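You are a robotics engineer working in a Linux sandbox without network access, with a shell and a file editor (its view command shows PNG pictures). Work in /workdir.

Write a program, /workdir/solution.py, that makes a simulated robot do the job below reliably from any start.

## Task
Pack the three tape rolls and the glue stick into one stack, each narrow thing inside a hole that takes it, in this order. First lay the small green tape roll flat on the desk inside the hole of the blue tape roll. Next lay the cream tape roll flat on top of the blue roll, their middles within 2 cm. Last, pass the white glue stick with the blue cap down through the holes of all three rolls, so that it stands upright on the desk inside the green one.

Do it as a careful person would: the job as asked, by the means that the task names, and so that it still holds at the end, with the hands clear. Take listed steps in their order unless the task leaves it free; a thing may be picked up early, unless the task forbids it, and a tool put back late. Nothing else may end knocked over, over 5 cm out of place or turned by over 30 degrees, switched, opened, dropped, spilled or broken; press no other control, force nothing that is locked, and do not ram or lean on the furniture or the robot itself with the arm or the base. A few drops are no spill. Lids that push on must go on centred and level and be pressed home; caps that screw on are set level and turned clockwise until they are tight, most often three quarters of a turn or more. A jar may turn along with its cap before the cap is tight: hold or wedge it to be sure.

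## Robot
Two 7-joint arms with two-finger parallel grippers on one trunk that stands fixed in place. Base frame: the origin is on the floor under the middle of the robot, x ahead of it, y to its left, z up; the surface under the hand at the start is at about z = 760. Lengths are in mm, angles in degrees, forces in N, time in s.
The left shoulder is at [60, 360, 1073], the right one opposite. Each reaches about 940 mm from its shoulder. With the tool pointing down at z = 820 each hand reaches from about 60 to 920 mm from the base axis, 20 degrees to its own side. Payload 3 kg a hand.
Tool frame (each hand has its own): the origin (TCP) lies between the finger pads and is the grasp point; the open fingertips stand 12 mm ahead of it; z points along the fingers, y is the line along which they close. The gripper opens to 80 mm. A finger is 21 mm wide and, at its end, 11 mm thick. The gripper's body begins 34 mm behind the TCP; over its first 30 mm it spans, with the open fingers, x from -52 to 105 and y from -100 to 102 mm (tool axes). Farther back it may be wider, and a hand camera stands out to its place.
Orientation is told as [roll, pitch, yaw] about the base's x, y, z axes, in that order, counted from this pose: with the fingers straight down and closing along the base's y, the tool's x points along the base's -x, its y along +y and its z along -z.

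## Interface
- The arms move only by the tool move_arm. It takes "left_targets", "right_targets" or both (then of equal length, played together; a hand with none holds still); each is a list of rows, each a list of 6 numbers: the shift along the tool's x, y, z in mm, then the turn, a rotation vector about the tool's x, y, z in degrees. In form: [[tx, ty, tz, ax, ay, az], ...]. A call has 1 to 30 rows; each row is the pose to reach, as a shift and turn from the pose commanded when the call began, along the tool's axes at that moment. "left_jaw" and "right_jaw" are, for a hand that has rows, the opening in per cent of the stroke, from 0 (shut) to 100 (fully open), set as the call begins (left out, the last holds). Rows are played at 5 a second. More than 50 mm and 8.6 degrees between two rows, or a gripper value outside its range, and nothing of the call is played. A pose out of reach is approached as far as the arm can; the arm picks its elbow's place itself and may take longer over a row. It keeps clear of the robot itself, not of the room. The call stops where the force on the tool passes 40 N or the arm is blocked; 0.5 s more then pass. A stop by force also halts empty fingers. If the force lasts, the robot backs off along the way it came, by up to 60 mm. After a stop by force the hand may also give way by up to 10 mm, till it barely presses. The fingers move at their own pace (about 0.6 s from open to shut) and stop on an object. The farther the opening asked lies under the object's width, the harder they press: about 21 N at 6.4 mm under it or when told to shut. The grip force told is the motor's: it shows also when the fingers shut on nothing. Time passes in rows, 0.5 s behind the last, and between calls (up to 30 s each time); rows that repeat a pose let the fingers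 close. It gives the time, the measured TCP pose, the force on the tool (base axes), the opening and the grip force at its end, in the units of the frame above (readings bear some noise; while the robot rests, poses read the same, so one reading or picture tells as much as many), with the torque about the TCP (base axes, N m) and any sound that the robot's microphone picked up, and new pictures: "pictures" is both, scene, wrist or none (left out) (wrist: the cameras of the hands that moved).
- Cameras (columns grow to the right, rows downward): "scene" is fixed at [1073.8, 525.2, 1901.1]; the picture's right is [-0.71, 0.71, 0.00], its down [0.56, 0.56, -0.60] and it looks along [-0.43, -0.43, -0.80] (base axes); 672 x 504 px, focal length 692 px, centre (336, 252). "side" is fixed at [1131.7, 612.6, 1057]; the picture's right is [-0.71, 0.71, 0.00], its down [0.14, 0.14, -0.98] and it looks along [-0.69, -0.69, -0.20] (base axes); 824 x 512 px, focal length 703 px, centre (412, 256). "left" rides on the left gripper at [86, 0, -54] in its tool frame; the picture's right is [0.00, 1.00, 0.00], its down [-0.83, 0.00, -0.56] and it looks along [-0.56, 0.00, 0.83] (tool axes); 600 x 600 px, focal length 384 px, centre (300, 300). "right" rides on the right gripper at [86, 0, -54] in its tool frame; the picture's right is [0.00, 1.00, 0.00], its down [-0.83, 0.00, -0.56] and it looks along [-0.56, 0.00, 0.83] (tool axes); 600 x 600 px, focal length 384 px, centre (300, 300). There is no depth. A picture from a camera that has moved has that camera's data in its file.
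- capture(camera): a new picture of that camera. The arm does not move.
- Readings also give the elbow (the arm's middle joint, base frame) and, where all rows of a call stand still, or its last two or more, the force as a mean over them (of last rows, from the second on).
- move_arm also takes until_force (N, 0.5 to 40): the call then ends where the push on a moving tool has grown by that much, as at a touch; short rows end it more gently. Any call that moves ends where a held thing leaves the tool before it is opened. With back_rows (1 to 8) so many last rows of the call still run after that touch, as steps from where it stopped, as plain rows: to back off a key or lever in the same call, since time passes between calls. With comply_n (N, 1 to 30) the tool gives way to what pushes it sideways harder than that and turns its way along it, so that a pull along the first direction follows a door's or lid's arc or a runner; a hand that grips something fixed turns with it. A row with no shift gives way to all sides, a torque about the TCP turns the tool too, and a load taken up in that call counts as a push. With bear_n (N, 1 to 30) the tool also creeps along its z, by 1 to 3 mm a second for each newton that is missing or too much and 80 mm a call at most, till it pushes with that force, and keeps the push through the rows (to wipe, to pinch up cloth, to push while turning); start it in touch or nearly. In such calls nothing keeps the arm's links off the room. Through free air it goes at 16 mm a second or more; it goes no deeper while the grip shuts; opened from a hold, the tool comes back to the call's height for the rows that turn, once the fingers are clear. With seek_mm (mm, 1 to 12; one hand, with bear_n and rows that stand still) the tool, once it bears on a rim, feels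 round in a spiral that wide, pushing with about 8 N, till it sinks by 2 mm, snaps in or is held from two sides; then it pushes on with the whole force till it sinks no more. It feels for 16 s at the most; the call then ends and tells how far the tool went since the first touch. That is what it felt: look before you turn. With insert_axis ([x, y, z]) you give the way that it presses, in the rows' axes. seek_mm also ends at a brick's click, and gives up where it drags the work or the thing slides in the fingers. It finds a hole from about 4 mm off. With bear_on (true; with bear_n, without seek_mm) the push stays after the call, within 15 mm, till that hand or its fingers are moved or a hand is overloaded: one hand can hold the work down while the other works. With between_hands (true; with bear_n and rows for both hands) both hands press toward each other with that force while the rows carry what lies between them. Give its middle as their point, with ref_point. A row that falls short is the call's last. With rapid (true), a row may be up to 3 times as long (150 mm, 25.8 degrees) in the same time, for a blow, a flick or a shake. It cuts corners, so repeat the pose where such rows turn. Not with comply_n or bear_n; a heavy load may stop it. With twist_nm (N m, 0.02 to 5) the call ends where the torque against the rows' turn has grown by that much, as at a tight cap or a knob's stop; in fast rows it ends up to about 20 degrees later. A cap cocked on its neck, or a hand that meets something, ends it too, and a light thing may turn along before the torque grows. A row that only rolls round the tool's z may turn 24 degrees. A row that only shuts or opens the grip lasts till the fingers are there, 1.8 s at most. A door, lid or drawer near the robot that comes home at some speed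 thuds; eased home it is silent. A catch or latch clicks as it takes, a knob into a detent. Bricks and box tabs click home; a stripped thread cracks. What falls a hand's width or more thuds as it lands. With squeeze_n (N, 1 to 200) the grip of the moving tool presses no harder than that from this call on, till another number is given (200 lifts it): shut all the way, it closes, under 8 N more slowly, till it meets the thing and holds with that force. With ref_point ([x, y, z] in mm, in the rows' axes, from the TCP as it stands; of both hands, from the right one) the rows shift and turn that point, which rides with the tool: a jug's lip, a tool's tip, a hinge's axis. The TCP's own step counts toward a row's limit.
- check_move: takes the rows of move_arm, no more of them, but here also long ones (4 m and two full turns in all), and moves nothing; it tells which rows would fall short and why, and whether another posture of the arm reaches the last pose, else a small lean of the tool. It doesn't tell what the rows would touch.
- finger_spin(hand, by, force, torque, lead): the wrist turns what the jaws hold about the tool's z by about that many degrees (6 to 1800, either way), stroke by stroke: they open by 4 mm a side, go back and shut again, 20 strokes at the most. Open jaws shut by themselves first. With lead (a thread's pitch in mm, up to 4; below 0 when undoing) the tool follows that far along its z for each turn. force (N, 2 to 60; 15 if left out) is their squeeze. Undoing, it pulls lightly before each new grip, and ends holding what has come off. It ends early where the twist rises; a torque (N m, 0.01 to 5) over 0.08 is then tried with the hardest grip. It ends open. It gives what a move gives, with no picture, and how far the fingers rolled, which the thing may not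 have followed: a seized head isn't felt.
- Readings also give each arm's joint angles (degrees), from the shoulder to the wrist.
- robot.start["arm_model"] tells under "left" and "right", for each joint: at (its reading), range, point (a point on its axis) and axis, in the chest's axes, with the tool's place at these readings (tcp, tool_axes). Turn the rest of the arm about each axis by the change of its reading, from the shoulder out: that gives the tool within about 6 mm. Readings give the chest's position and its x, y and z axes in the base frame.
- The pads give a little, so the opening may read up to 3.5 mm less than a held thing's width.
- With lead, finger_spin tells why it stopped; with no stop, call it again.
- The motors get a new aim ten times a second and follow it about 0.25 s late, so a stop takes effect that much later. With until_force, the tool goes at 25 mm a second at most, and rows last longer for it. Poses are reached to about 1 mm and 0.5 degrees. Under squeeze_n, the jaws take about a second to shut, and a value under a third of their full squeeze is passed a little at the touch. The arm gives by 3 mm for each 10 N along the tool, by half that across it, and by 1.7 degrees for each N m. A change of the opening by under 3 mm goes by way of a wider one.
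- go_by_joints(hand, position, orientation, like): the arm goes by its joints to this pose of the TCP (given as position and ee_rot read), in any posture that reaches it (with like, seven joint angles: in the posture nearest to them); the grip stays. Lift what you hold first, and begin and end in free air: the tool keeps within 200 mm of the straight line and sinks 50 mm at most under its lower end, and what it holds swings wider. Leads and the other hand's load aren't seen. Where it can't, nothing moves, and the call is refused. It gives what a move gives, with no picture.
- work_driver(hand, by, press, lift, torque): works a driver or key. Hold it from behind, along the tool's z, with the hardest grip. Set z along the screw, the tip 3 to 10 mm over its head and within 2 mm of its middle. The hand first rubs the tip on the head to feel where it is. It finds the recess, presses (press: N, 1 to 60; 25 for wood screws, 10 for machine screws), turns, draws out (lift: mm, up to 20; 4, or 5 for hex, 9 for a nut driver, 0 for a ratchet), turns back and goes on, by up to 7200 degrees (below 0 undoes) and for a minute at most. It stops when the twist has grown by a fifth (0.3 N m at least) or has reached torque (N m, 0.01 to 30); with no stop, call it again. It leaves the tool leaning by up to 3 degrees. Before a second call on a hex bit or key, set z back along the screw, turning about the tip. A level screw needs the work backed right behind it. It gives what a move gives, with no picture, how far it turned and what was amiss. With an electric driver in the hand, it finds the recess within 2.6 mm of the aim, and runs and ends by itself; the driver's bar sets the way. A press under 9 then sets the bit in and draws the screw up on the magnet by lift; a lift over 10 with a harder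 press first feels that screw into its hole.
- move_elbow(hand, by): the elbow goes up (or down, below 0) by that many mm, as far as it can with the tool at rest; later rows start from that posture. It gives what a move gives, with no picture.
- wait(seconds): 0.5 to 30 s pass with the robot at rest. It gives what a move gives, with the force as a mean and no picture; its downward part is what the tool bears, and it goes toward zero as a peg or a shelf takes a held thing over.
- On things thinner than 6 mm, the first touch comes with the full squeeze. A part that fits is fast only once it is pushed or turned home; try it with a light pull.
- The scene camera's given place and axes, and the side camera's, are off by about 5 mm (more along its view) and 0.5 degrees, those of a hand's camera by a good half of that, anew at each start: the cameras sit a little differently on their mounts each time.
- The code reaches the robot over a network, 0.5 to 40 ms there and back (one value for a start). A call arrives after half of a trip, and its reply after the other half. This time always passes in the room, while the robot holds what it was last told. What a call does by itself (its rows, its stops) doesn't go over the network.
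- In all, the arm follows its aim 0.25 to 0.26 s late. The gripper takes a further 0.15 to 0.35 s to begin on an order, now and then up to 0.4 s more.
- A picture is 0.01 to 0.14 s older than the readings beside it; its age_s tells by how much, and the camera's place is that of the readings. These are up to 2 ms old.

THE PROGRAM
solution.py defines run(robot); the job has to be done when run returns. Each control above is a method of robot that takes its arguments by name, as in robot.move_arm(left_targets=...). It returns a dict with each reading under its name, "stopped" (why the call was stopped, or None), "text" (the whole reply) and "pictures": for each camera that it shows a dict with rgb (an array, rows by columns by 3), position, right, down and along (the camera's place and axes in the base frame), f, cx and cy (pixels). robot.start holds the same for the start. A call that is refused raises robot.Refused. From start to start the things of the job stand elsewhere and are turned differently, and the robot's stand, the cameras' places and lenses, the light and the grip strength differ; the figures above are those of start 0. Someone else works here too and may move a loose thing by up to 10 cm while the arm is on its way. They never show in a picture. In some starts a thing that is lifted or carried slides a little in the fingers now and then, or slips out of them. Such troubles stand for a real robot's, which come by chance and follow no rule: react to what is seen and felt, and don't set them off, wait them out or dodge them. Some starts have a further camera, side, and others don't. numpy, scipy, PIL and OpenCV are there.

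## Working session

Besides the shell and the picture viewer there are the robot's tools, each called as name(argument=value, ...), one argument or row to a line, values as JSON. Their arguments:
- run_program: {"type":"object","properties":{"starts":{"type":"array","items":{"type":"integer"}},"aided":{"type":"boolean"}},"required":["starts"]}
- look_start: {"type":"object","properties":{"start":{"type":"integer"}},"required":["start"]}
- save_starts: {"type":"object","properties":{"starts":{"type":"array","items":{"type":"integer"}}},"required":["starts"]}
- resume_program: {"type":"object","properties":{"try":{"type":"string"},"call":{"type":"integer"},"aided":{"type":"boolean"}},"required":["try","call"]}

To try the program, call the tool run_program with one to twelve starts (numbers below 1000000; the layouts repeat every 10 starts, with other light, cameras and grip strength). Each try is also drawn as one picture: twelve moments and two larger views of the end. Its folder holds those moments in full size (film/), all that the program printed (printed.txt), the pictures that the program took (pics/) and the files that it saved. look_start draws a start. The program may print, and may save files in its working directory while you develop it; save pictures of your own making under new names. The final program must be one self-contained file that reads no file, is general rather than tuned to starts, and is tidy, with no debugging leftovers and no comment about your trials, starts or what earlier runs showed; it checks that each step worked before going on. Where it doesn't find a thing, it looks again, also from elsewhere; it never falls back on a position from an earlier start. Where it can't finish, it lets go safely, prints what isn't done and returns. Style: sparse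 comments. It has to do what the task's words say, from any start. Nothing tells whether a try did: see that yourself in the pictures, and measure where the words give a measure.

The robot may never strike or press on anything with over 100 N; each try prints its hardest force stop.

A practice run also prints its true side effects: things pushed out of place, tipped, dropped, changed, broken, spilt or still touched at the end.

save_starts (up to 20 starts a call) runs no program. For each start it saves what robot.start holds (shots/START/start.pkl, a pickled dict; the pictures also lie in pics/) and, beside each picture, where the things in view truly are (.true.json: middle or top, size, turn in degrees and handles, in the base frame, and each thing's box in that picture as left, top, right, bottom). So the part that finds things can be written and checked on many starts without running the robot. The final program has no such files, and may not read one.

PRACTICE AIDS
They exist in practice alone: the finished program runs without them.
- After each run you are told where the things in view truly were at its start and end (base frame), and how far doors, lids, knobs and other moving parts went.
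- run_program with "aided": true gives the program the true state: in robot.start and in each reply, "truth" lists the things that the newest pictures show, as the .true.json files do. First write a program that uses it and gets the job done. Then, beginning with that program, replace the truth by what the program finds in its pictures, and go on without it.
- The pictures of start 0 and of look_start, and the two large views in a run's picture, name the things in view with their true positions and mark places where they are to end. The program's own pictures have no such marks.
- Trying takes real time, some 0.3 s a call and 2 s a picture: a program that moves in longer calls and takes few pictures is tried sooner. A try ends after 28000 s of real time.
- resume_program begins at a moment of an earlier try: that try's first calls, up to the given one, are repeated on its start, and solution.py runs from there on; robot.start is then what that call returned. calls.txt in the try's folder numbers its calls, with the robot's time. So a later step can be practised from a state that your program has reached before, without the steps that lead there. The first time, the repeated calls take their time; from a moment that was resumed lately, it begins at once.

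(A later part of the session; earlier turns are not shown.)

View /workdir/runs/017_start107/film.png

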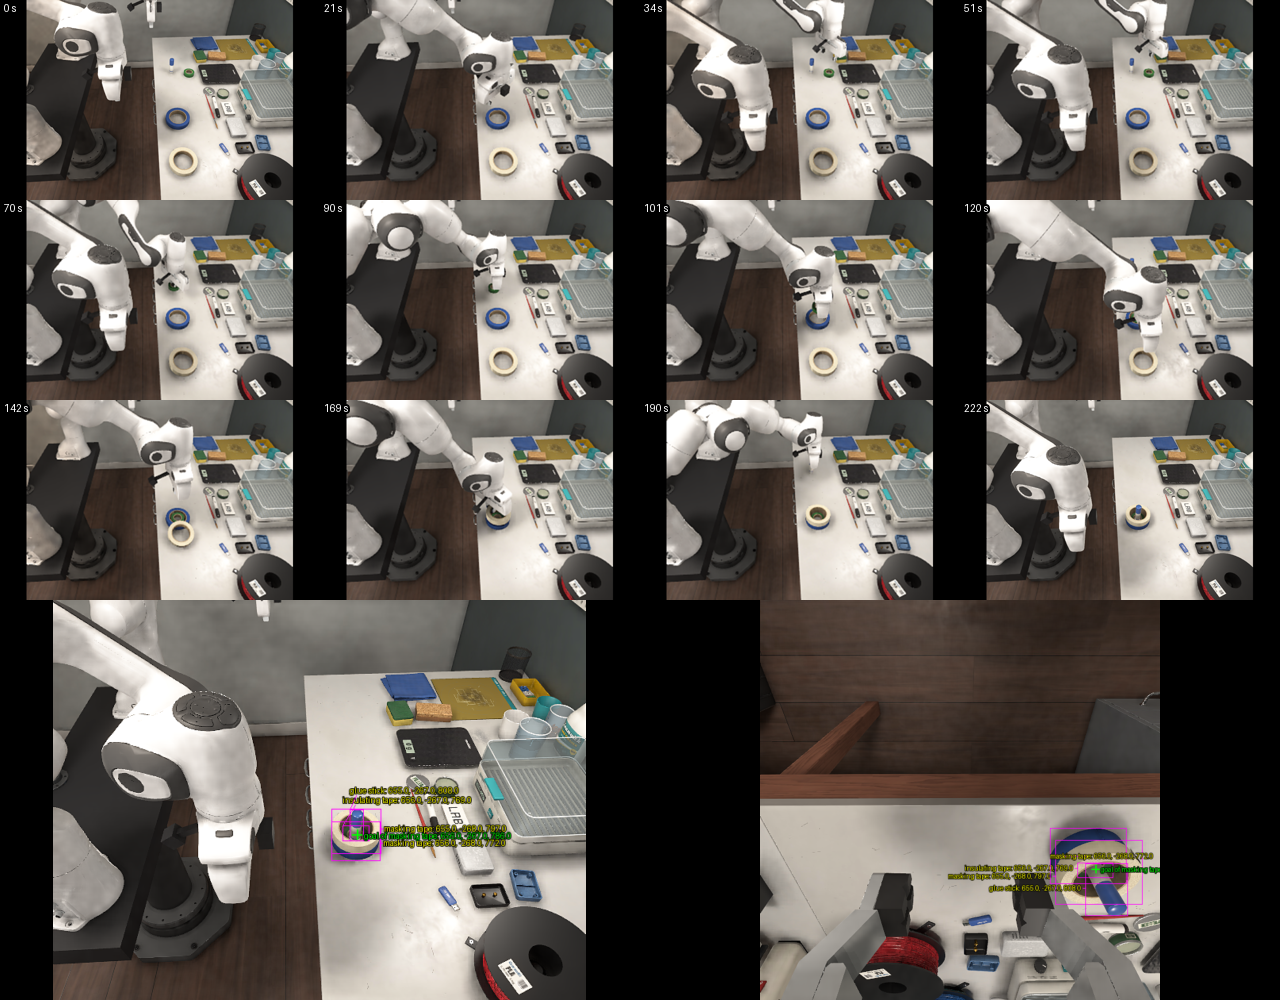

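View /workdir/runs/017_start109/film.png

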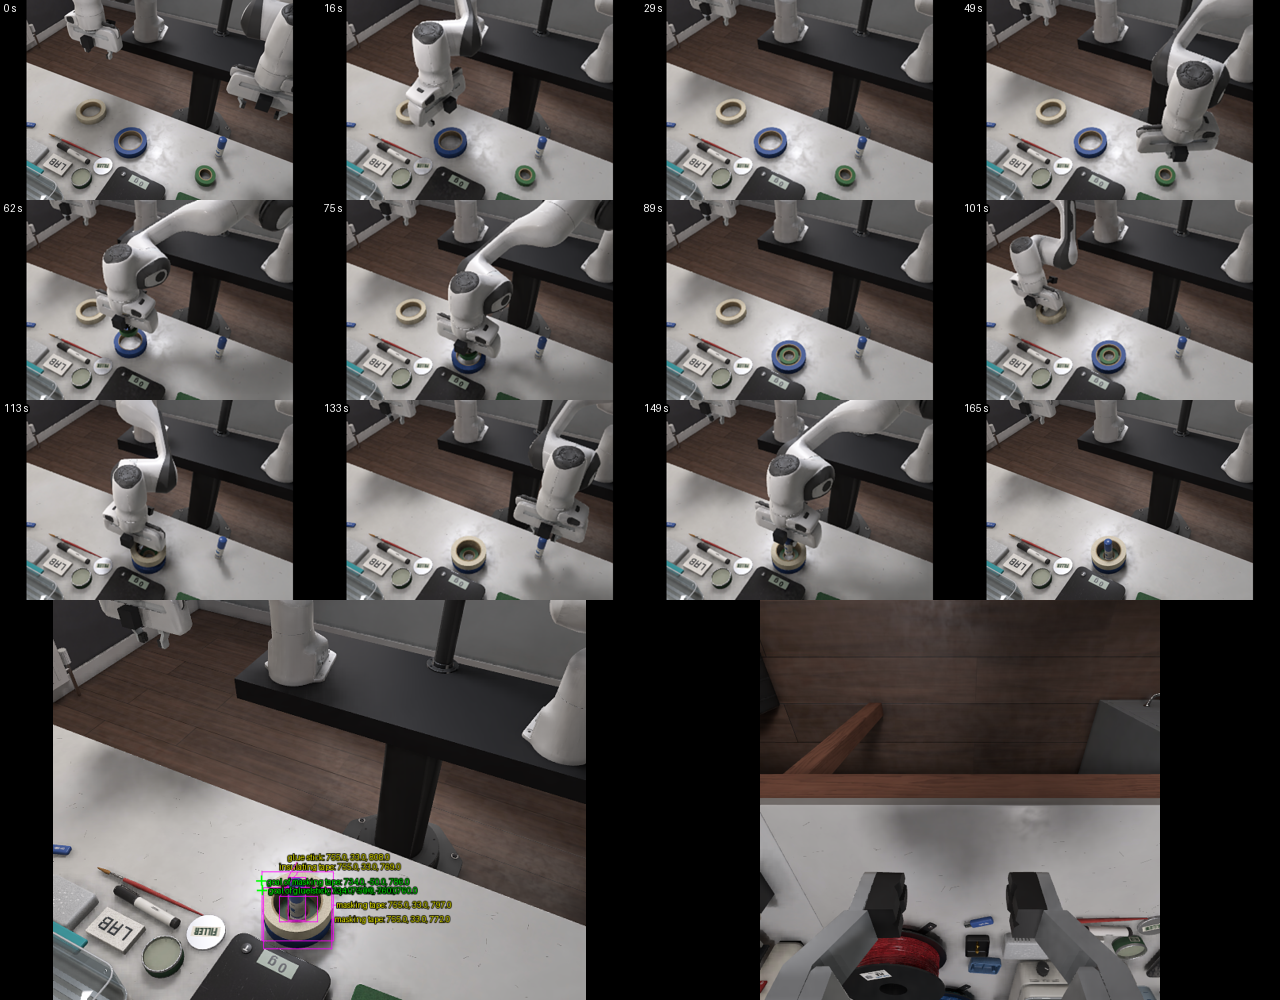

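```bash
cd /workdir && sed -n 420,830p solution.py
```

```text
def bare_desk(view, area):
    """Points of the desk, and how far each is from anything that isn't bare desk."""
    step = 3.0
    points = grid(DESK, step, area)
    pixels = view.project(points)
    light = ndimage.median_filter(view.read(view.light, pixels), 3)
    rough = ndimage.gaussian_gradient_magnitude(np.log(light + 0.05), 1.0) > 0.07
    taken = rough | (ndimage.median_filter(view.read(view.paint["white"], pixels), 3) < 0.3) | ~view.shows(pixels)
    return points, ndimage.distance_transform_edt(np.pad(~taken, 1))[1:-1, 1:-1] * step


TOOL_DOWN = np.diag([-1.0, 1.0, -1.0])
ARM_LENGTH, WRIST_BACK, WRIST_OFFSET = 719.0, 207.0, 88.0

# The tool points down, is turned by yaw about the vertical, then leans by a level rotation vector.
Stance = namedtuple("Stance", "point yaw lean")


class Trouble(Exception):
    """A step didn't work; look again and go on."""


def frame(stance):
    return spin(stance.lean) @ spin(UP * stance.yaw) @ TOOL_DOWN


def stance_of(point, axes, near):
    lean = lean_to(-axes[:, 2])
    yaw = bearing(-(spin(-lean) @ axes)[:, 0])
    return Stance(np.array(point, float), near + (yaw - near + 180) % 360 - 180, lean)


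def upright(point, yaw):
    return Stance(np.array(point, float), yaw, np.zeros(3))


def shifted(stance, by):
    return stance._replace(point=stance.point + by)


def lifted_to(stance, z):
    return stance._replace(point=at_height(stance.point, z))


def separation(a, b):
    return np.linalg.norm(a.point - b.point), np.hypot(a.yaw - b.yaw, np.linalg.norm(a.lean - b.lean))


def between(a, b, step, turn=7.0):
    """Even steps from a (left out) to b."""
    distance, angle = separation(a, b)
    count = int(max(1, np.ceil(distance / step), np.ceil(angle / turn)))
    return [Stance(*(p + (q - p) * k / count for p, q in zip(a, b))) for k in range(1, count + 1)]


def to_tool(stance, pose):
    axes = frame(stance)
    return pose._replace(point=(pose.point - stance.point) @ axes, axis=pose.axis @ axes)


def to_base(stance, pose):
    axes = frame(stance)
    return pose._replace(point=stance.point + axes @ pose.point, axis=axes @ pose.axis)


class Hand:
    """One arm with its gripper and camera."""

    def __init__(self, robot, side):
        self.robot, self.side = robot, side
        self.sign = 1 if side == "left" else -1
        start = robot.start
        self.shoulder = np.add(start["chest position"], start["arm_model"][side]["point"][0])
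        self.aim = None
        self.read(start)
        picture, axes = start["pictures"][side], frame(self.now)
        self.mount = (picture["position"] - self.now.point) @ axes, axes.T @ camera_axes(picture)
        self.calibrated = False
        self.load = self.hold = None

    def read(self, reply):
        axes = Rotation.from_euler("xyz", reply[self.side + "_ee_rot"], degrees=True).as_matrix() @ TOOL_DOWN
        self.now = stance_of(reply[self.side + "_position"], axes, self.aim.yaw if self.aim else 0)
        self.gap = reply[self.side + "_finger_gap"]
        self.aim = self.aim or self.now

    def spare_reach(self, stance):
        along = frame(stance)[:, 2]
        wrist = stance.point - WRIST_BACK * along - self.shoulder
        across = np.linalg.norm(np.cross(wrist, along)) - WRIST_OFFSET
        return ARM_LENGTH - np.hypot(wrist @ along, across)

    def yaw_range(self, point):
        middle = bearing(point - self.shoulder) - 45 * self.sign
        return middle - 145, middle + 145

    def yaws(self, point, base=0.0):
        low, high = self.yaw_range(point)
        return [yaw for yaw in base % 15 + np.arange(-360, 360, 15) if low < yaw < high]

    def within_reach(self, point, limit=760.0):
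        out = at_height(point - self.shoulder, 0)
        return point - unit(out) * max(0, np.linalg.norm(out) - limit)

    def rows(self, path):
        axes = frame(self.aim)
        return [np.r_[(s.point - self.aim.point) @ axes,
                      Rotation.from_matrix(axes.T @ frame(s)).as_rotvec(degrees=True)].tolist() for s in path]

    def can_follow(self, stances):
        path = [s for a, b in zip([self.aim] + stances, stances) for s in between(a, b, 1000, 60)]
        try:
            return "fall short" not in self.robot.check_move(**{self.side + "_targets": self.rows(path)})["text"]
        except self.robot.Refused:
            return False

    def play(self, path, jaw=None, **options):
        """Play a path of short steps; gives why it was stopped, if it was."""
        if jaw is not None:
            options[self.side + "_jaw"] = 100 * jaw / 80
        while path:
            count = sum(separation(self.aim, s)[1] < 165 for s in path[:30])
            part, path = path[:count], path[count:]
            reply = self.robot.move_arm(**{self.side + "_targets": self.rows(part)}, **options)
            options.pop(self.side + "_jaw", None)
            passed = [self.aim] + part
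            self.aim = part[-1]
            self.read(reply)
            if "left the tool" in (reply["stopped"] or ""):
                self.aim = self.now
                raise Trouble(f"the {LABEL.get(self.load, 'load')} left the fingers")
            if reply["stopped"]:
                fine = [s for a, b in zip(passed, part) for s in between(a, b, 0.5, 0.5)]
                self.aim = min(fine, key=lambda s: np.hypot(*separation(s, self.now)))
            elif self.lags():
                self.read(self.robot.wait(seconds=1))
            if self.lags():
                self.aim = self.now
                return reply["stopped"] or "fell short"
            if reply["stopped"]:
                return reply["stopped"]
        return None

    def lags(self):
        distance, angle = separation(self.aim, self.now)
        return distance > 9 or angle > 4

    def follow(self, stances, jaw=None):
        path = [s for a, b in zip([self.aim] + stances, stances) for s in between(a, b, *self.pace())]
        stopped = self.play(path, jaw)
        if stopped:
            raise Trouble(f"the {self.side} arm {stopped}")

    def pace(self):
        return (25, 5) if self.load else (45, 7)

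    def feel(self, stance, step=4.0):
        """Go slowly toward the stance till a touch; gives the way that is left."""
        stopped = self.play(between(self.aim, stance, step), until_force=4)
        return float(np.linalg.norm(stance.point - self.aim.point)) if stopped else 0.0

    def settle(self, stance):
        """Correct the aim till the tool is really at the stance."""
        for _ in range(4):
            distance, angle = separation(stance, self.now)
            if distance < 0.8 and angle < 0.6:
                return
            self.follow([Stance(*(aim + want - now for aim, want, now in zip(self.aim, stance, self.now)))])

    def set_gap(self, gap):
        self.play([self.aim] * 3, gap)

    def shoot(self):
        reply = self.robot.move_arm(**{self.side + "_targets": [[0.0] * 6]}, pictures="wrist")
        self.read(reply)
        return reply["pictures"][self.side]

    def view_of(self, picture, stance):
        axes = frame(stance)
        return View(picture, stance.point + axes @ self.mount[0], axes @ self.mount[1])

    def look(self):
        return self.view_of(self.shoot(), self.now)

    def calibrate(self, sightings, level):
        """Fit the camera's mount to sightings (stance, point) of one roll that lies still on a known level."""
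        place, turn = self.mount
        stances = [(s.point, frame(s)) for s, _ in sightings]
        seen = [((point - at) @ axes - place) @ turn for (at, axes), (_, point) in zip(stances, sightings)]

        def misses(x):
            points = [at + axes @ (place + x[:3] + spin(x[3:6]) @ turn @ q) for (at, axes), q in zip(stances, seen)]
            out = []
            for point, (at, axes) in zip(points, stances):
                sight = unit(point - at - axes @ place)
                miss = point - at_height(x[6:], level)
                out += [miss @ sight / 1.2, *(miss - miss @ sight * sight) / 0.3]
            return np.r_[out, x[:3] / 3, x[3:6] / 0.35]

        fit = least_squares(misses, np.r_[np.zeros(6), sightings[0][1][:2]])
        if np.abs(fit.fun).max() < 4.5:
            self.mount = place + fit.x[:3], spin(fit.x[3:6]) @ turn
            self.calibrated = True


def slab(xs, ys, z):
    x, y = np.meshgrid(*(np.linspace(low, high, int((high - low) / 14) + 2) for low, high in (xs, ys)))
    return np.column_stack([x.ravel(), y.ravel(), np.full(x.size, z)])


BODY = np.concatenate([slab((-35, 35), (-102, 102), -34), slab((35, 108), (-35, 35), -34),
                       slab((-52, -35), (-30, 30), -34)])


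def finger_points(gap):
    return np.array([[x, side * (gap / 2 + y), z] for x in (-10.5, 0, 10.5) for side in (-1, 1)
                     for y, z in ((0, 12), (11, 12), (0, -9), (14, -9), (24, -28))])


def columns(name, pose):
    """A thing as upright columns: x, y, bottom, top and radius."""
    if name == "stick":
        line = pose.point + np.linspace(0, STICK_LENGTH, 9)[:, None] * pose.axis
        sag = STICK_RADIUS * np.hypot(*pose.axis[:2])
        return np.column_stack([line[:, :2], line[:, 2] - sag, line[:, 2] + sag, np.full(9, STICK_RADIUS)])
    roll = ROLLS[name]
    half_wall = (roll.outer - roll.hole) / 2
    ring = pose.point + spokes(pose.axis, 32) * (roll.hole + half_wall)
    return np.column_stack([ring[:, :2], ring[:, 2] - roll.height, ring[:, 2], np.full(32, half_wall)])


def lowest(name, pose):
    return columns(name, pose)[:, 2].min()


def carried(stance, points):
    return stance.point + points @ frame(stance).T


def clearance(points, things):
    """The least room between the points and the things or the desk."""
    beside = cdist(points[:, :2], things[:, :2]) - things[:, 4]
    return np.maximum(beside, points[:, 2:] - things[:, 3]).min(initial=points[:, 2].min() - DESK)


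ORDER = ("green", "cream", "stick")
SEAT = {"green": "blue", "cream": "blue", "stick": "green"}
UNDONE = {
    "green": "the green roll isn't known to lie on the desk inside the blue one",
    "cream": "the cream roll isn't known to lie on the blue one",
    "stick": "the glue stick isn't known to stand on the desk inside the green roll",
}
# Finger gaps. The green roll is held by spreading the fingers in its hole, as none fits beside it in the blue one.
LOOSE = {"green": 0.0, "cream": 40.0, "stick": 42.0}
TIGHT = {"green": 10.4, "cream": 0.0, "stick": 0.0}
HOLDING = {"green": (5.0, 9.8), "cream": (11.0, 26.0), "stick": (17.0, 29.0)}
HOVER = {"green": 80.0, "cream": 90.0, "stick": 60.0}
CLUTTER = DESK + 35
FALLEN = 50.0  # a thing that is tilted more counts as lying

# yaw and pitch turn the hand about the thing's axis and about the closing line;
# offset leads from a roll's middle to its wall, or along the stick from its foot.
Grip = namedtuple("Grip", "yaw pitch offset")
# The hand's yaw as it sets a thing down; flat lays the stick on its side.
Setting = namedtuple("Setting", "yaw flat")


class Stuck(Exception):
    """There is no way on."""


def grip_choices(hand, name, pose):
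    """Grips worth trying; none is pitched so that the camera would see the stick end on."""
    slant = tilt(pose.axis)
    yaws = hand.yaws(pose.point, bearing(pose.axis) if slant > 8 else 0)
    if name != "stick":
        wall = (ROLLS[name].outer + ROLLS[name].hole) / 2
        return product(yaws, (0, -4, -8), (wall, -wall) if name == "cream" else (0,))
    if slant < 8:
        return product(yaws, (0, -15, -30), (70,))
    if slant < FALLEN:
        return product(yaws, range(-40, 1, 10), (72, 86))
    yaws = [yaw for yaw in yaws if abs(heading(yaw - bearing(pose.axis))[1]) < 0.1]
    rolled = [yaw + roll for yaw in yaws for roll in (-8, 0, 8)]
    pitches = (-24, -36, -44, -48, -52, -56, -76)
    return [*product(yaws, pitches, (76, 86)), *product(rolled, (-90, 90), (80, 48, 16))]


def grip_stance(name, pose, grip, things):
    axes = spin(lean_to(pose.axis)) @ spin(UP * grip.yaw) @ spin([0, grip.pitch, 0]) @ TOOL_DOWN
    if name == "stick":
        point = pose.point + grip.offset * pose.axis
    else:
        point = pose.point + grip.offset * axes[:, 1] - (2 if name == "green" else 8) * pose.axis
    stance = stance_of(point, axes, grip.yaw)
    room = clearance(carried(stance, finger_points(LOOSE[name])), things)
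    return shifted(stance, UP * np.clip(3 - room, 0, 8))


def place_stance(name, hold, support, setting):
    """The stance that rests the held thing on the support point."""
    stance = upright(support, setting.yaw)
    axis = frame(stance) @ hold.axis
    stance = stance._replace(lean=lean_to(heading(bearing(axis)) if setting.flat else UP, axis))
    pose = to_base(stance, hold)
    middle = pose.point + setting.flat * pose.axis * STICK_LENGTH / 2
    return shifted(stance, support - at_height(middle, lowest(name, pose)))


class Job:
    def __init__(self, robot):
        self.robot = robot
        self.hands = [Hand(robot, side) for side in ("left", "right")]
        self.known = {}
        self.doubtful = set(LABEL)
        self.tried = {name: [] for name in ORDER}
        self.set_aside = {}
        self.placings = Counter()
        self.setbacks = (Trouble, robot.Refused, ValueError)  # a fit to a degenerate view can fail numerically

    def obstacles(self, skip=None):
        return np.concatenate([np.zeros((0, 5))] + [columns(n, p) for n, p in self.known.items() if n != skip])

    def safe_height(self):
        return self.obstacles()[:, 3].max(initial=DESK + STICK_LENGTH) + 40

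    def seat(self, name):
        return at_height(self.known[SEAT[name]].point, DESK + (ROLLS["blue"].height if name == "cream" else 0))

    def in_place(self, name):
        if name not in self.known or SEAT[name] not in self.known:
            return False
        pose, seat = self.known[name], self.seat(name)
        limit = {"green": 11, "cream": 8 if self.placings[name] < 2 else 15, "stick": 9}[name]
        return apart(pose.point, seat) < limit and abs(lowest(name, pose) - seat[2]) < 5 and tilt(pose.axis) < 5

    def pending(self):
        return [name for name in ORDER if not self.in_place(name)]

    def blue_is_covered(self):
        """Whether the cream roll lies high around the green one, and so on the blue one."""
        green, cream = self.known.get("green"), self.known.get("cream")
        return bool(green and cream and apart(green.point, cream.point) < 25 and lowest("green", green) < DESK + 5
                    and abs(lowest("cream", cream) - DESK - ROLLS["blue"].height) < 3)

    # Moving

    def travel(self, hand, goal, jaw=None):
        """Go to the goal over everything on the way; a load is carried no higher than that needs."""
        self.make_way(hand)
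        step, turn = hand.pace()
        line = [hand.aim] + between(hand.aim, goal, step - 2, 2 * turn - 1)
        things, heights = self.obstacles(hand.load), []
        for stance in line:
            points = np.concatenate([BODY, finger_points(hand.gap)]) @ frame(stance).T
            parts, floor = np.column_stack([points, np.zeros(len(points))]), self.safe_height() - 12
            if hand.load:
                load = columns(hand.load, to_base(stance._replace(point=np.zeros(3)), hand.hold))
                parts, floor = np.concatenate([parts, load[:, [0, 1, 2, 4]]]), CLUTTER + 10
            near = cdist(parts[:, :2] + stance.point[:2], things[:, :2]) < parts[:, 3:] + things[:, 4] + 30
            over = (things[:, 3] + 28 - parts[:, 2:3])[near]
            heights.append(over.max(initial=floor - parts[:, 2].min()))
        steps = np.arange(len(line))
        heights = (np.array(heights) - 20 * np.abs(steps[:, None] - steps)).max(1)
        hand.follow([lifted_to(s, max(z, s.point[2])) for s, z in zip(line, heights)], jaw)

    def make_way(self, hand):
        for other in self.hands:
            if other is not hand:
                self.park(other)

    def park(self, hand):
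        home = upright([440, 470 * hand.sign, 990], 0)
        if apart(hand.aim.point, home.point) > 30:
            high = at_height(hand.aim.point, max(hand.aim.point[2], self.safe_height() + 30))
            hand.follow([upright(high, hand.aim.yaw), home])

    def nearest_hand(self, point):
        """The hand for a look at the point; one that is already out is preferred."""
        return min(self.hands, key=lambda h: apart(h.shoulder, point) + 130 * (h.aim.point[0] < 460))

    # Looking

    def look_at(self, hand, point, turn=0.0, height=960.0):
        yaw = np.clip(bearing(point - hand.shoulder), -30, 30) + turn
        self.travel(hand, upright(hand.within_reach(at_height(point - 20 * heading(yaw), height)), yaw))
        return hand.look()

    def note(self, name, pose):
        self.known[name] = pose
        self.doubtful.discard(name)

    def detect(self, view, name, area):
        """A thing's pose; a stick that would float in the air is something else that is blue."""
        pose = find(view, name, area, self.known.get(name))
        floats = pose and name == "stick" and clearance(columns(name, pose)[:, :3], self.obstacles(name)) > 20
        return None if floats else pose

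    def sight(self, view, name):
        """Look for a thing near where it was last seen, and note where it is."""
        pose = self.detect(view, name, around(self.known[name].point, 170))
        if pose:
            self.note(name, pose)
        return pose

    def expect(self, view, name, shift=np.inf, turn=np.inf):
        """Measure a thing again; it must be seen, and no farther than that from where it was."""
        last = self.known[name]
        pose = self.sight(view, name)
```

```bash
cd /workdir && sed -n 830,1230p solution.py
```

```text
        pose = self.sight(view, name)
        if not pose:
            self.doubtful.add(name)
            raise Trouble(f"the {LABEL[name]} isn't seen where it was")
        if differ(pose, last, shift, turn):
            raise Trouble(f"the {LABEL[name]} isn't where it was")
        return pose

    def glance(self, view, skip):
        """Note the other things that have clearly moved."""
        for name, last in list(self.known.items()):
            if name not in skip:
                area = around(last.point, 170)
                pose = find_standing(view, area) if name == "stick" else find_roll(view, name, area)
                if pose and pose.quality > 0.8 and differ(pose, last, 12, 15):
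                    self.known[name] = pose

    def survey(self):
        for hand in self.hands:
            hand.follow([upright([570, 190 if hand.sign > 0 else -360, 1030], 0)], 80)
        views = [hand.look() for hand in self.hands]
        for name in LABEL:
            pose = best(find_standing(v) if name == "stick" else find_roll(v, name) for v in views)
            if pose and pose.quality > 0.6:
                self.note(name, pose)

    def search(self, name):
        """Look near the last place, then where the scene camera suggests, then over the whole desk."""
        def viewpoints():
            if name in self.known:
                yield from ((self.known[name].point, turn, z) for turn, z in ((0, 960), (60, 990), (-60, 990)))
            scene = View(self.robot.capture(camera="scene")["pictures"]["scene"])
            hint = find(scene, name)
            if hint:
                yield from ((onto_level(scene, hint, DESK + 15).point, turn, 980) for turn in (0, 60))
            for turn, y in product((0, 50), (280, 60, -200, -480)):
                yield np.array([650.0, y, DESK]), turn, 1030

        for point, turn, height in viewpoints():
            view = self.look_at(self.nearest_hand(point), point, turn, height)
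            pose = self.detect(view, name, around(point, 250))
            if pose and pose.quality > 0.5:
                self.note(name, pose)
                self.glance(view, [name])
                return
        raise Stuck(f"the {LABEL[name]} wasn't found")

    def find_all(self):
        for name in ("green", "cream", "blue", "stick"):
            if name == "blue" and self.blue_is_covered():
                if not self.in_place("green"):
                    self.known[name] = Pose(at_height(self.known["green"].point, DESK + ROLLS[name].height), UP, 0)
                self.doubtful.discard(name)
            if name in self.doubtful:
                self.search(name)

    def calibrate(self, hand):
        """Find how the hand's camera sits, from views of one roll at several yaws."""
        name = min(("blue", "green"), key=lambda n: max(apart(hand.shoulder, self.known[n].point), 740))
        level, sightings = DESK + ROLLS[name].height, []
        for turn, rise in ((0, 70), (55, 10), (-55, 10), (0, 0), (25, 30), (-25, 30)):
            point = self.known[name].point
            view = self.look_at(hand, point, turn, self.safe_height() + rise)
            pose = find_roll(view, name, around(point, 170), raw=True)
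            if pose and pose.quality > 0.6 and tilt(pose.axis) < 1:
                self.known[name] = onto_level(view, pose, level)
                if apart(self.known[name].point, point) > 20:
                    sightings = []
                sightings.append((hand.now, pose.point))
            if len(sightings) >= 4:
                hand.calibrate(sightings, level)
                break
        if not hand.calibrated:
            self.doubtful.add(name)
            raise Trouble(f"the views of the {LABEL[name]} don't agree")

    def check_hold(self, hand):
        """Make sure that the load is still held, and measure how it sits in the fingers; gives the view."""
        view, name = hand.look(), hand.load
        pose = find_held(view, name, to_base(hand.now, hand.hold), hand.now.point, frame(hand.now)[:, 1])
        if not (HOLDING[name][0] < hand.gap < HOLDING[name][1] or name == "green" and pose):
            raise Trouble(f"the {LABEL[name]} isn't in the fingers")
        if pose:
            hand.hold = to_tool(hand.now, pose)
        self.known[name] = to_base(hand.now, hand.hold)
        return view

    def stack_stayed(self, view, name):
        """Whether the stack under the load is still where it was last seen."""
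        if name == "cream":
            return outline_stayed(view, "blue", self.known["blue"])
        top = "blue" if name == "green" else "cream"
        pose = fit_roll(view, top, self.known[top].point, least=0.3)
        return bool(pose) and apart(pose.point, self.known[top].point) < 4

    # Planning

    def cost(self, hand, name, stance):
        """How awkward a stance is; infinite where it is out of reach or too near something."""
        low, high = hand.yaw_range(stance.point)
        lean, reach = np.linalg.norm(stance.lean), hand.spare_reach(stance)
        if reach < 2 or lean > 58 or not low < stance.yaw < high:
            return np.inf
        things, shell = self.obstacles(name), carried(stance, BODY)
        body, fingers = clearance(shell, things), clearance(carried(stance, finger_points(LOOSE[name])), things)
        if body < 7 or fingers < 2:
            return np.inf
        x, _, z = shell.T
        ahead = 0.3 * max(0, x.max() - 780) + 2 * (x[z < CLUTTER].max(initial=720) - 720)
        return (4 * max(0, 24 - body) + 5 * max(0, 5 - fingers) + max(0, 25 - reach)
                + 2 * lean + 0.15 * abs(stance.yaw) + ahead)

    def grips(self, hand, name):
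        """The hand's possible grips with their costs; those like one that failed at this place come last."""
        pose, things, options = self.known[name], self.obstacles(name), []
        failed = [grip for point, grip in self.tried[name] if apart(point, pose.point) < 12]
        for grip in map(Grip._make, grip_choices(hand, name, pose)):
            stance = grip_stance(name, pose, grip, things)
            cost = self.cost(hand, name, stance) + 2.1 * abs(grip.pitch)
            if name == "stick":
                cost += 2 * abs(grip.offset - (48 if abs(grip.pitch) > 80 else 72))
            else:
                cost += 0.1 * abs(stance.point[1])
            cost += 250 * sum(np.all(np.abs(np.subtract(grip, other)) < (40, 20, 20)) for other in failed)
            if cost < np.inf:
                options.append((cost, grip))
        return sorted(options)

    def best_setting(self, hand, name, hold, spot, near):
        """The cost and the way of setting the thing down at the spot, or else in its seat."""
        support, options = self.seat(name) if spot is None else spot, [(np.inf, None)]
        may_lie = name == "stick" and spot is not None
        for setting in map(Setting._make, product(hand.yaws(support, near), {False, may_lie})):
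            stance = place_stance(name, hold, support, setting)
            cost = self.cost(hand, name, stance) + 0.2 * abs(setting.yaw - near)
            if setting.flat:  # lay it so that the same hand can stand it up next
                lying = to_base(stance, hold)
                cost += 300 + angle_between(lying.axis, heading(-120 * hand.sign))
                grip = Grip(bearing(lying.axis), -52, 76)
                cost += self.cost(hand, name, grip_stance(name, lying, grip, self.obstacles(name)))
            options.append((cost, setting))
        return min(options, key=lambda option: option[0])

    def plan(self, name, spot):
        """The hand and grip that best bring the thing to the spot, or else to its seat."""
        pose, plans = self.known[name], []
        for hand in self.hands:
            for cost, grip in [g for g in self.grips(hand, name) if spot is not None or not g[1].pitch][:50]:
                stance = grip_stance(name, pose, grip, self.obstacles(name))
                hold = to_tool(stance, pose)
                more, setting = self.best_setting(hand, name, hold, spot, stance.yaw)
                if more < np.inf:
                    end = place_stance(name, hold, self.seat(name) if spot is None else spot, setting)
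                    plans.append((cost + more + 0.02 * apart(hand.aim.point, stance.point), hand, grip, stance, end))
        for _, hand, grip, stance, end in sorted(plans, key=lambda plan: plan[0])[:16]:
            self.make_way(hand)
            over = [lifted_to(s, self.safe_height()) for s in (stance, end)]
            if hand.can_follow([over[0], stance, *over, end]):
                return hand, grip
        return None

    def free_spots(self, hand, name):
        """Bare places on the desk, the best first. Both arms reach them, unless they are for a fallen stick."""
        pose = self.known[name]
        fallen = tilt(pose.axis) > FALLEN
        size, berth, span = (55, 200, 660) if fallen else (ROLLS[name].outer if name in ROLLS else 35, 130, 730)
        middle = np.array([640.0, fallen * np.clip(pose.point[1], -400, 300), DESK])
        points, room = bare_desk(self.look_at(hand, middle, 0, 900 if hand.load else 1020), around(middle, 220))
        points, room = points.reshape(-1, 3), room.ravel() - size
        things = self.obstacles(name)
        gap = (cdist(points[:, :2], things[:, :2]) - things[:, 4]).min(1)
        reach = (np.min if fallen else np.max)(cdist(points[:, :2], [h.shoulder[:2] for h in self.hands]), axis=1)
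        score = np.minimum(room, 45) + 0.4 * np.minimum(gap, berth) - np.maximum(reach - span, 0)
        score -= 0.02 * np.linalg.norm(points - pose.point, axis=1)
        free, spots = (room > 5) & (gap > 45) & (reach < 785), []
        while free.any() and len(spots) < 5:
            spots.append(points[free][score[free].argmax()])
            free &= np.linalg.norm(points - spots[-1], axis=1) > 50
        if not spots:
            raise Trouble("no bare place on the desk was seen")
        return spots

    # Handling

    def pick(self, hand, name, grip):
        def hold_of(pose):
            return grip_stance(name, pose, grip, self.obstacles(name))

        def hover(stance):
            if slant > FALLEN:
                return shifted(stance, UP * 45)
            return shifted(stance, -frame(stance)[:, 2] * (52 if name == "stick" else 32))

        slant = tilt(self.known[name].axis)
        above = hover(hold_of(self.known[name]))
        self.travel(hand, lifted_to(above, max(above.point[2] + 20, self.safe_height())), LOOSE[name])
        view = hand.look()
        self.glance(view, [name])
        stance = hold_of(self.expect(view, name, 14, 12))
        if self.cost(hand, name, stance) == np.inf:
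            raise Trouble(f"the way to the {LABEL[name]} isn't clear")
        hand.follow([hover(stance)])
        hand.settle(hover(stance))
        stance = hold_of(self.expect(hand.look(), name, 3.5 if slant < 1 else 6.5, 10))
        back, goal = hand.aim, shifted(hand.aim, stance.point - hand.now.point)
        self.doubtful.add(name)
        if hand.feel(goal) > 4 and hand.feel(goal, 2.5) > 4:
            hand.follow([back])
            raise Trouble(f"the fingers met something above the {LABEL[name]}")
        hand.set_gap(TIGHT[name])
        if not HOLDING[name][0] < hand.gap < HOLDING[name][1]:
            hand.set_gap(LOOSE[name])
            hand.follow([back])
            raise Trouble(f"the fingers didn't get hold of the {LABEL[name]}")
        hand.load, hand.hold = name, to_tool(hand.now, self.known[name])
        self.check_hold(hand)
        axis = self.known[name].axis
        hand.follow([shifted(hand.aim, 25 * unit(UP + 2 * axis[2] * axis))])

    def place(self, hand, spot=None):
        """Set the load down at the spot, or else in its seat."""
        name, misses = hand.load, 0
        for attempt in range(8):
            support = self.seat(name) if spot is None else spot
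            cost, setting = self.best_setting(hand, name, hand.hold, spot, hand.aim.yaw)
            if cost == np.inf:
                raise Trouble(f"the {LABEL[name]} can't be brought to its place with this hand")
            self.travel(hand, shifted(place_stance(name, hand.hold, support, setting), UP * HOVER[name]))
            hold = hand.hold
            view = self.check_hold(hand)
            if spot is None:
                self.review_stack(view, name)
                if apart(self.seat(name), support) > 8:
                    continue
                support = self.seat(name)
            if differ(hand.hold, hold, np.inf, 5):
                continue
            rim = self.known[SEAT[name]].point[2] if spot is None else DESK
            stance = place_stance(name, hand.hold, at_height(support, rim + 14), setting)
            hand.follow([lifted_to(stance, hand.aim.point[2])])
            hand.feel(stance, 5)
            view = self.check_hold(hand)
            if spot is None and attempt < 5 and not self.stack_stayed(view, name):
                continue
            if self.touch_down(hand, support, setting) or misses == 2:
                self.let_go(hand)
                return
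            misses += 1
            hand.follow([shifted(hand.aim, UP * 30)])
        raise Trouble(f"the {LABEL[name]} didn't go down into its place")

    def review_stack(self, view, name):
        """Measure the stack under the load; the steps before this one must still be done."""
        self.glance(view, [name])
        for other in ORDER[:ORDER.index(name)]:
            if other != SEAT[name]:
                self.sight(view, other)
        self.expect(view, SEAT[name])
        if self.pending()[0] != name:
            raise Trouble(f"the {LABEL[self.pending()[0]]} is out of its place")

    def touch_down(self, hand, support, setting):
        """Lower the load till it bears on something; tells whether that is the support."""
        name = hand.load
        stance = place_stance(name, hand.hold, support, setting)
        hand.settle(lifted_to(stance, hand.now.point[2]))
        goal = shifted(hand.aim, UP * (stance.point[2] - 10 - hand.now.point[2]))
        left = hand.feel(goal, 3)
        if left > 16:
            left = hand.feel(goal, 2)
        if 0 < left <= 16:
            return True
        self.check_hold(hand)
        return abs(lowest(name, self.known[name]) - support[2]) < 6

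    def let_go(self, hand):
        name, seat = hand.load, hand.aim
        self.known[name] = to_base(hand.now, hand.hold)
        hand.set_gap(LOOSE[name])
        hand.load = None
        self.doubtful.add(name)
        if name == "green":  # it may cling to a finger
            for twist in (20, -20, 40):
                hand.follow([shifted(seat, UP * 18)])
                pose = fit_roll(hand.look(), name, self.known[name].point)
                if pose and pose.point[2] < self.known[name].point[2] + 5:
                    break
                hand.feel(seat)
                hand.follow([hand.aim._replace(yaw=seat.yaw + twist), hand.aim])
        hand.follow([shifted(seat, -frame(seat)[:, 2] * 45)])
        hand.follow([lifted_to(hand.aim, max(hand.aim.point[2], self.safe_height() + 15))])
        view = hand.look()
        self.sight(view, name)
        self.glance(view, [name])

    def recover(self, hand):
        """Set down a load that can't go on to its place, or note that it is lost, and lift the hand."""
        name = hand.load
        if name:
            try:
                self.check_hold(hand)
            except Trouble:
                self.known[name] = Pose(at_height(hand.now.point, DESK), UP, 0)
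                self.doubtful.add(name)
                if apart(self.known["stick"].point, hand.now.point) < 200:
                    self.doubtful.add("stick")
                hand.load = None
            else:
                spots = self.free_spots(hand, name)
                self.place(hand, min(spots, key=lambda s: self.best_setting(hand, name, hand.hold, s, hand.aim.yaw)[0]))
        if hand.aim.point[2] < self.safe_height():
            hand.follow([lifted_to(hand.aim, self.safe_height())])

    def shift(self, name, spot):
        """Carry a thing to the spot, or else to its seat; tells whether there was a way."""
        plan = self.plan(name, spot)
        if not plan:
            return False
        hand, grip = plan
        self.tried[name].append((self.known[name].point, grip))
        self.pick(hand, name, grip)
        self.place(hand, spot)
        self.tried[name].clear()
        return True

    def bring(self, name):
        """Bring a thing to its seat; failing that, move it or else the stick to a bare place."""
        stick = self.known["stick"]
        in_the_way = name != "stick" and min(apart(c, self.known["blue"].point) for c in columns("stick", stick)) < 72
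        if not in_the_way and self.shift(name, None):
            self.placings[name] += 1
            return
        for thing in ["stick"] if in_the_way or name == "stick" else [name, "stick"]:
            pose = self.known[thing]
            level = tilt(pose.axis) < 5
            if level and thing in self.set_aside and apart(pose.point, self.set_aside[thing]) < 15:
                continue
            for spot in self.free_spots(self.nearest_hand(pose.point), thing):
                if self.shift(thing, spot):
                    if level:
                        self.set_aside[thing] = spot
                    return
        self.doubtful.add(name)
        raise Trouble(f"no way to bring the {LABEL[name]} to its place was found")

    def inspect(self):
        """Look at the finished stack once more."""
        point = self.known["blue"].point + 20 * heading(0)
        view = self.look_at(self.nearest_hand(point), point, 0, self.safe_height() + 50)
        self.sight(view, "green")
        self.expect(view, "cream")
        self.expect(view, "stick")
        return not self.pending()

    def work(self):
        self.survey()
        troubles = Counter()
        for _ in range(50):
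            try:
                for hand in self.hands:
                    self.recover(hand)
                self.find_all()
                for hand in self.hands[::-1]:
                    if not hand.calibrated:
                        self.calibrate(hand)
                if self.pending():
                    self.bring(self.pending()[0])
                elif self.inspect():
                    return
            except self.setbacks as trouble:
                troubles[str(trouble)] += 1
                if troubles[str(trouble)] > 8:
                    raise
                print(f"Trying again: {trouble}.")
        raise Stuck("too many steps failed")

    def withdraw(self):
        """Lower anything still held onto what is under it, let go, and take the hands away."""
        for hand in self.hands:
            try:
                if hand.load:
                    hand.feel(lifted_to(hand.aim, DESK + 15))
                    self.let_go(hand)
                self.park(hand)
            except self.setbacks as trouble:
                print(f"While withdrawing: {trouble}.")


def run(robot):
    job = Job(robot)
    try:
        job.work()
    except (Stuck, *job.setbacks) as reason:
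        undone = [UNDONE[name] for name in ORDER if name in job.pending() or name in job.doubtful]
        print(f"Not finished, as {reason}: {'; '.join(undone) or 'the stack was not confirmed'}.")
    else:
        print("Done: the rolls are stacked and the glue stick stands inside them.")
    job.withdraw()
```

```bash
cd /workdir && ls runs/017_start109 runs/017_start109/pics | head -80 && awk 'NR>=22 && NR<=48' runs/017_start109/calls.txt | cut -c1-200
```

```text
runs/017_start109:
calls.txt
film
film.png
pics
printed.txt
solution.py

runs/017_start109/pics:
000_left.json
000_left.png
000_right.json
000_right.png
000_scene.json
000_scene.png
000_side.json
000_side.png
003_left.json
003_left.png
004_right.json
004_right.png
008_right.json
008_right.png
011_right.json
011_right.png
014_right.json
014_right.png
016_right.json
016_right.png
020_left.json
020_left.png
023_left.json
023_left.png
026_left.json
026_left.png
028_left.json
028_left.png
032_left.json
032_left.png
034_left.json
034_left.png
038_left.json
038_left.png
042_left.json
042_left.png
045_left.json
045_left.png
048_left.json
048_left.png
050_left.json
050_left.png
054_left.json
054_left.png
059_left.json
059_left.png
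062_left.json
062_left.png
067_right.json
067_right.png
072_right.json
072_right.png
076_right.json
076_right.png
079_right.json
079_right.png
084_right.json
084_right.png
091_right.json
091_right.png
096_left.json
096_left.png
100_left.json
100_left.png
104_left.json
104_left.png
108_left.json
108_left.png
112_left.json
112_left.png
119_left.json
22 45.7 s move_arm
23 46.1 s check_move
24 49.4 s move_arm
25 50.2 s move_arm
26 51.7 s move_arm
27 52.4 s move_arm
28 54.6 s move_arm
29 56.2 s move_arm
30 56.9 s move_arm
31 57.9 s move_arm
32 61.8 s move_arm
33 62.6 s move_arm
34 63.8 s move_arm
35 66.1 s move_arm
36 66.8 s move_arm
37 68.1 s move_arm
38 68.8 s move_arm
39 70.8 s move_arm
40 71.5 s move_arm
41 72.7 s move_arm
42 75.0 s move_arm
43 75.7 s move_arm
44 79.6 s move_arm
45 81.2 s move_arm
46 81.9 s move_arm
47 82.6 s move_arm
48 83.4 s move_arm
```

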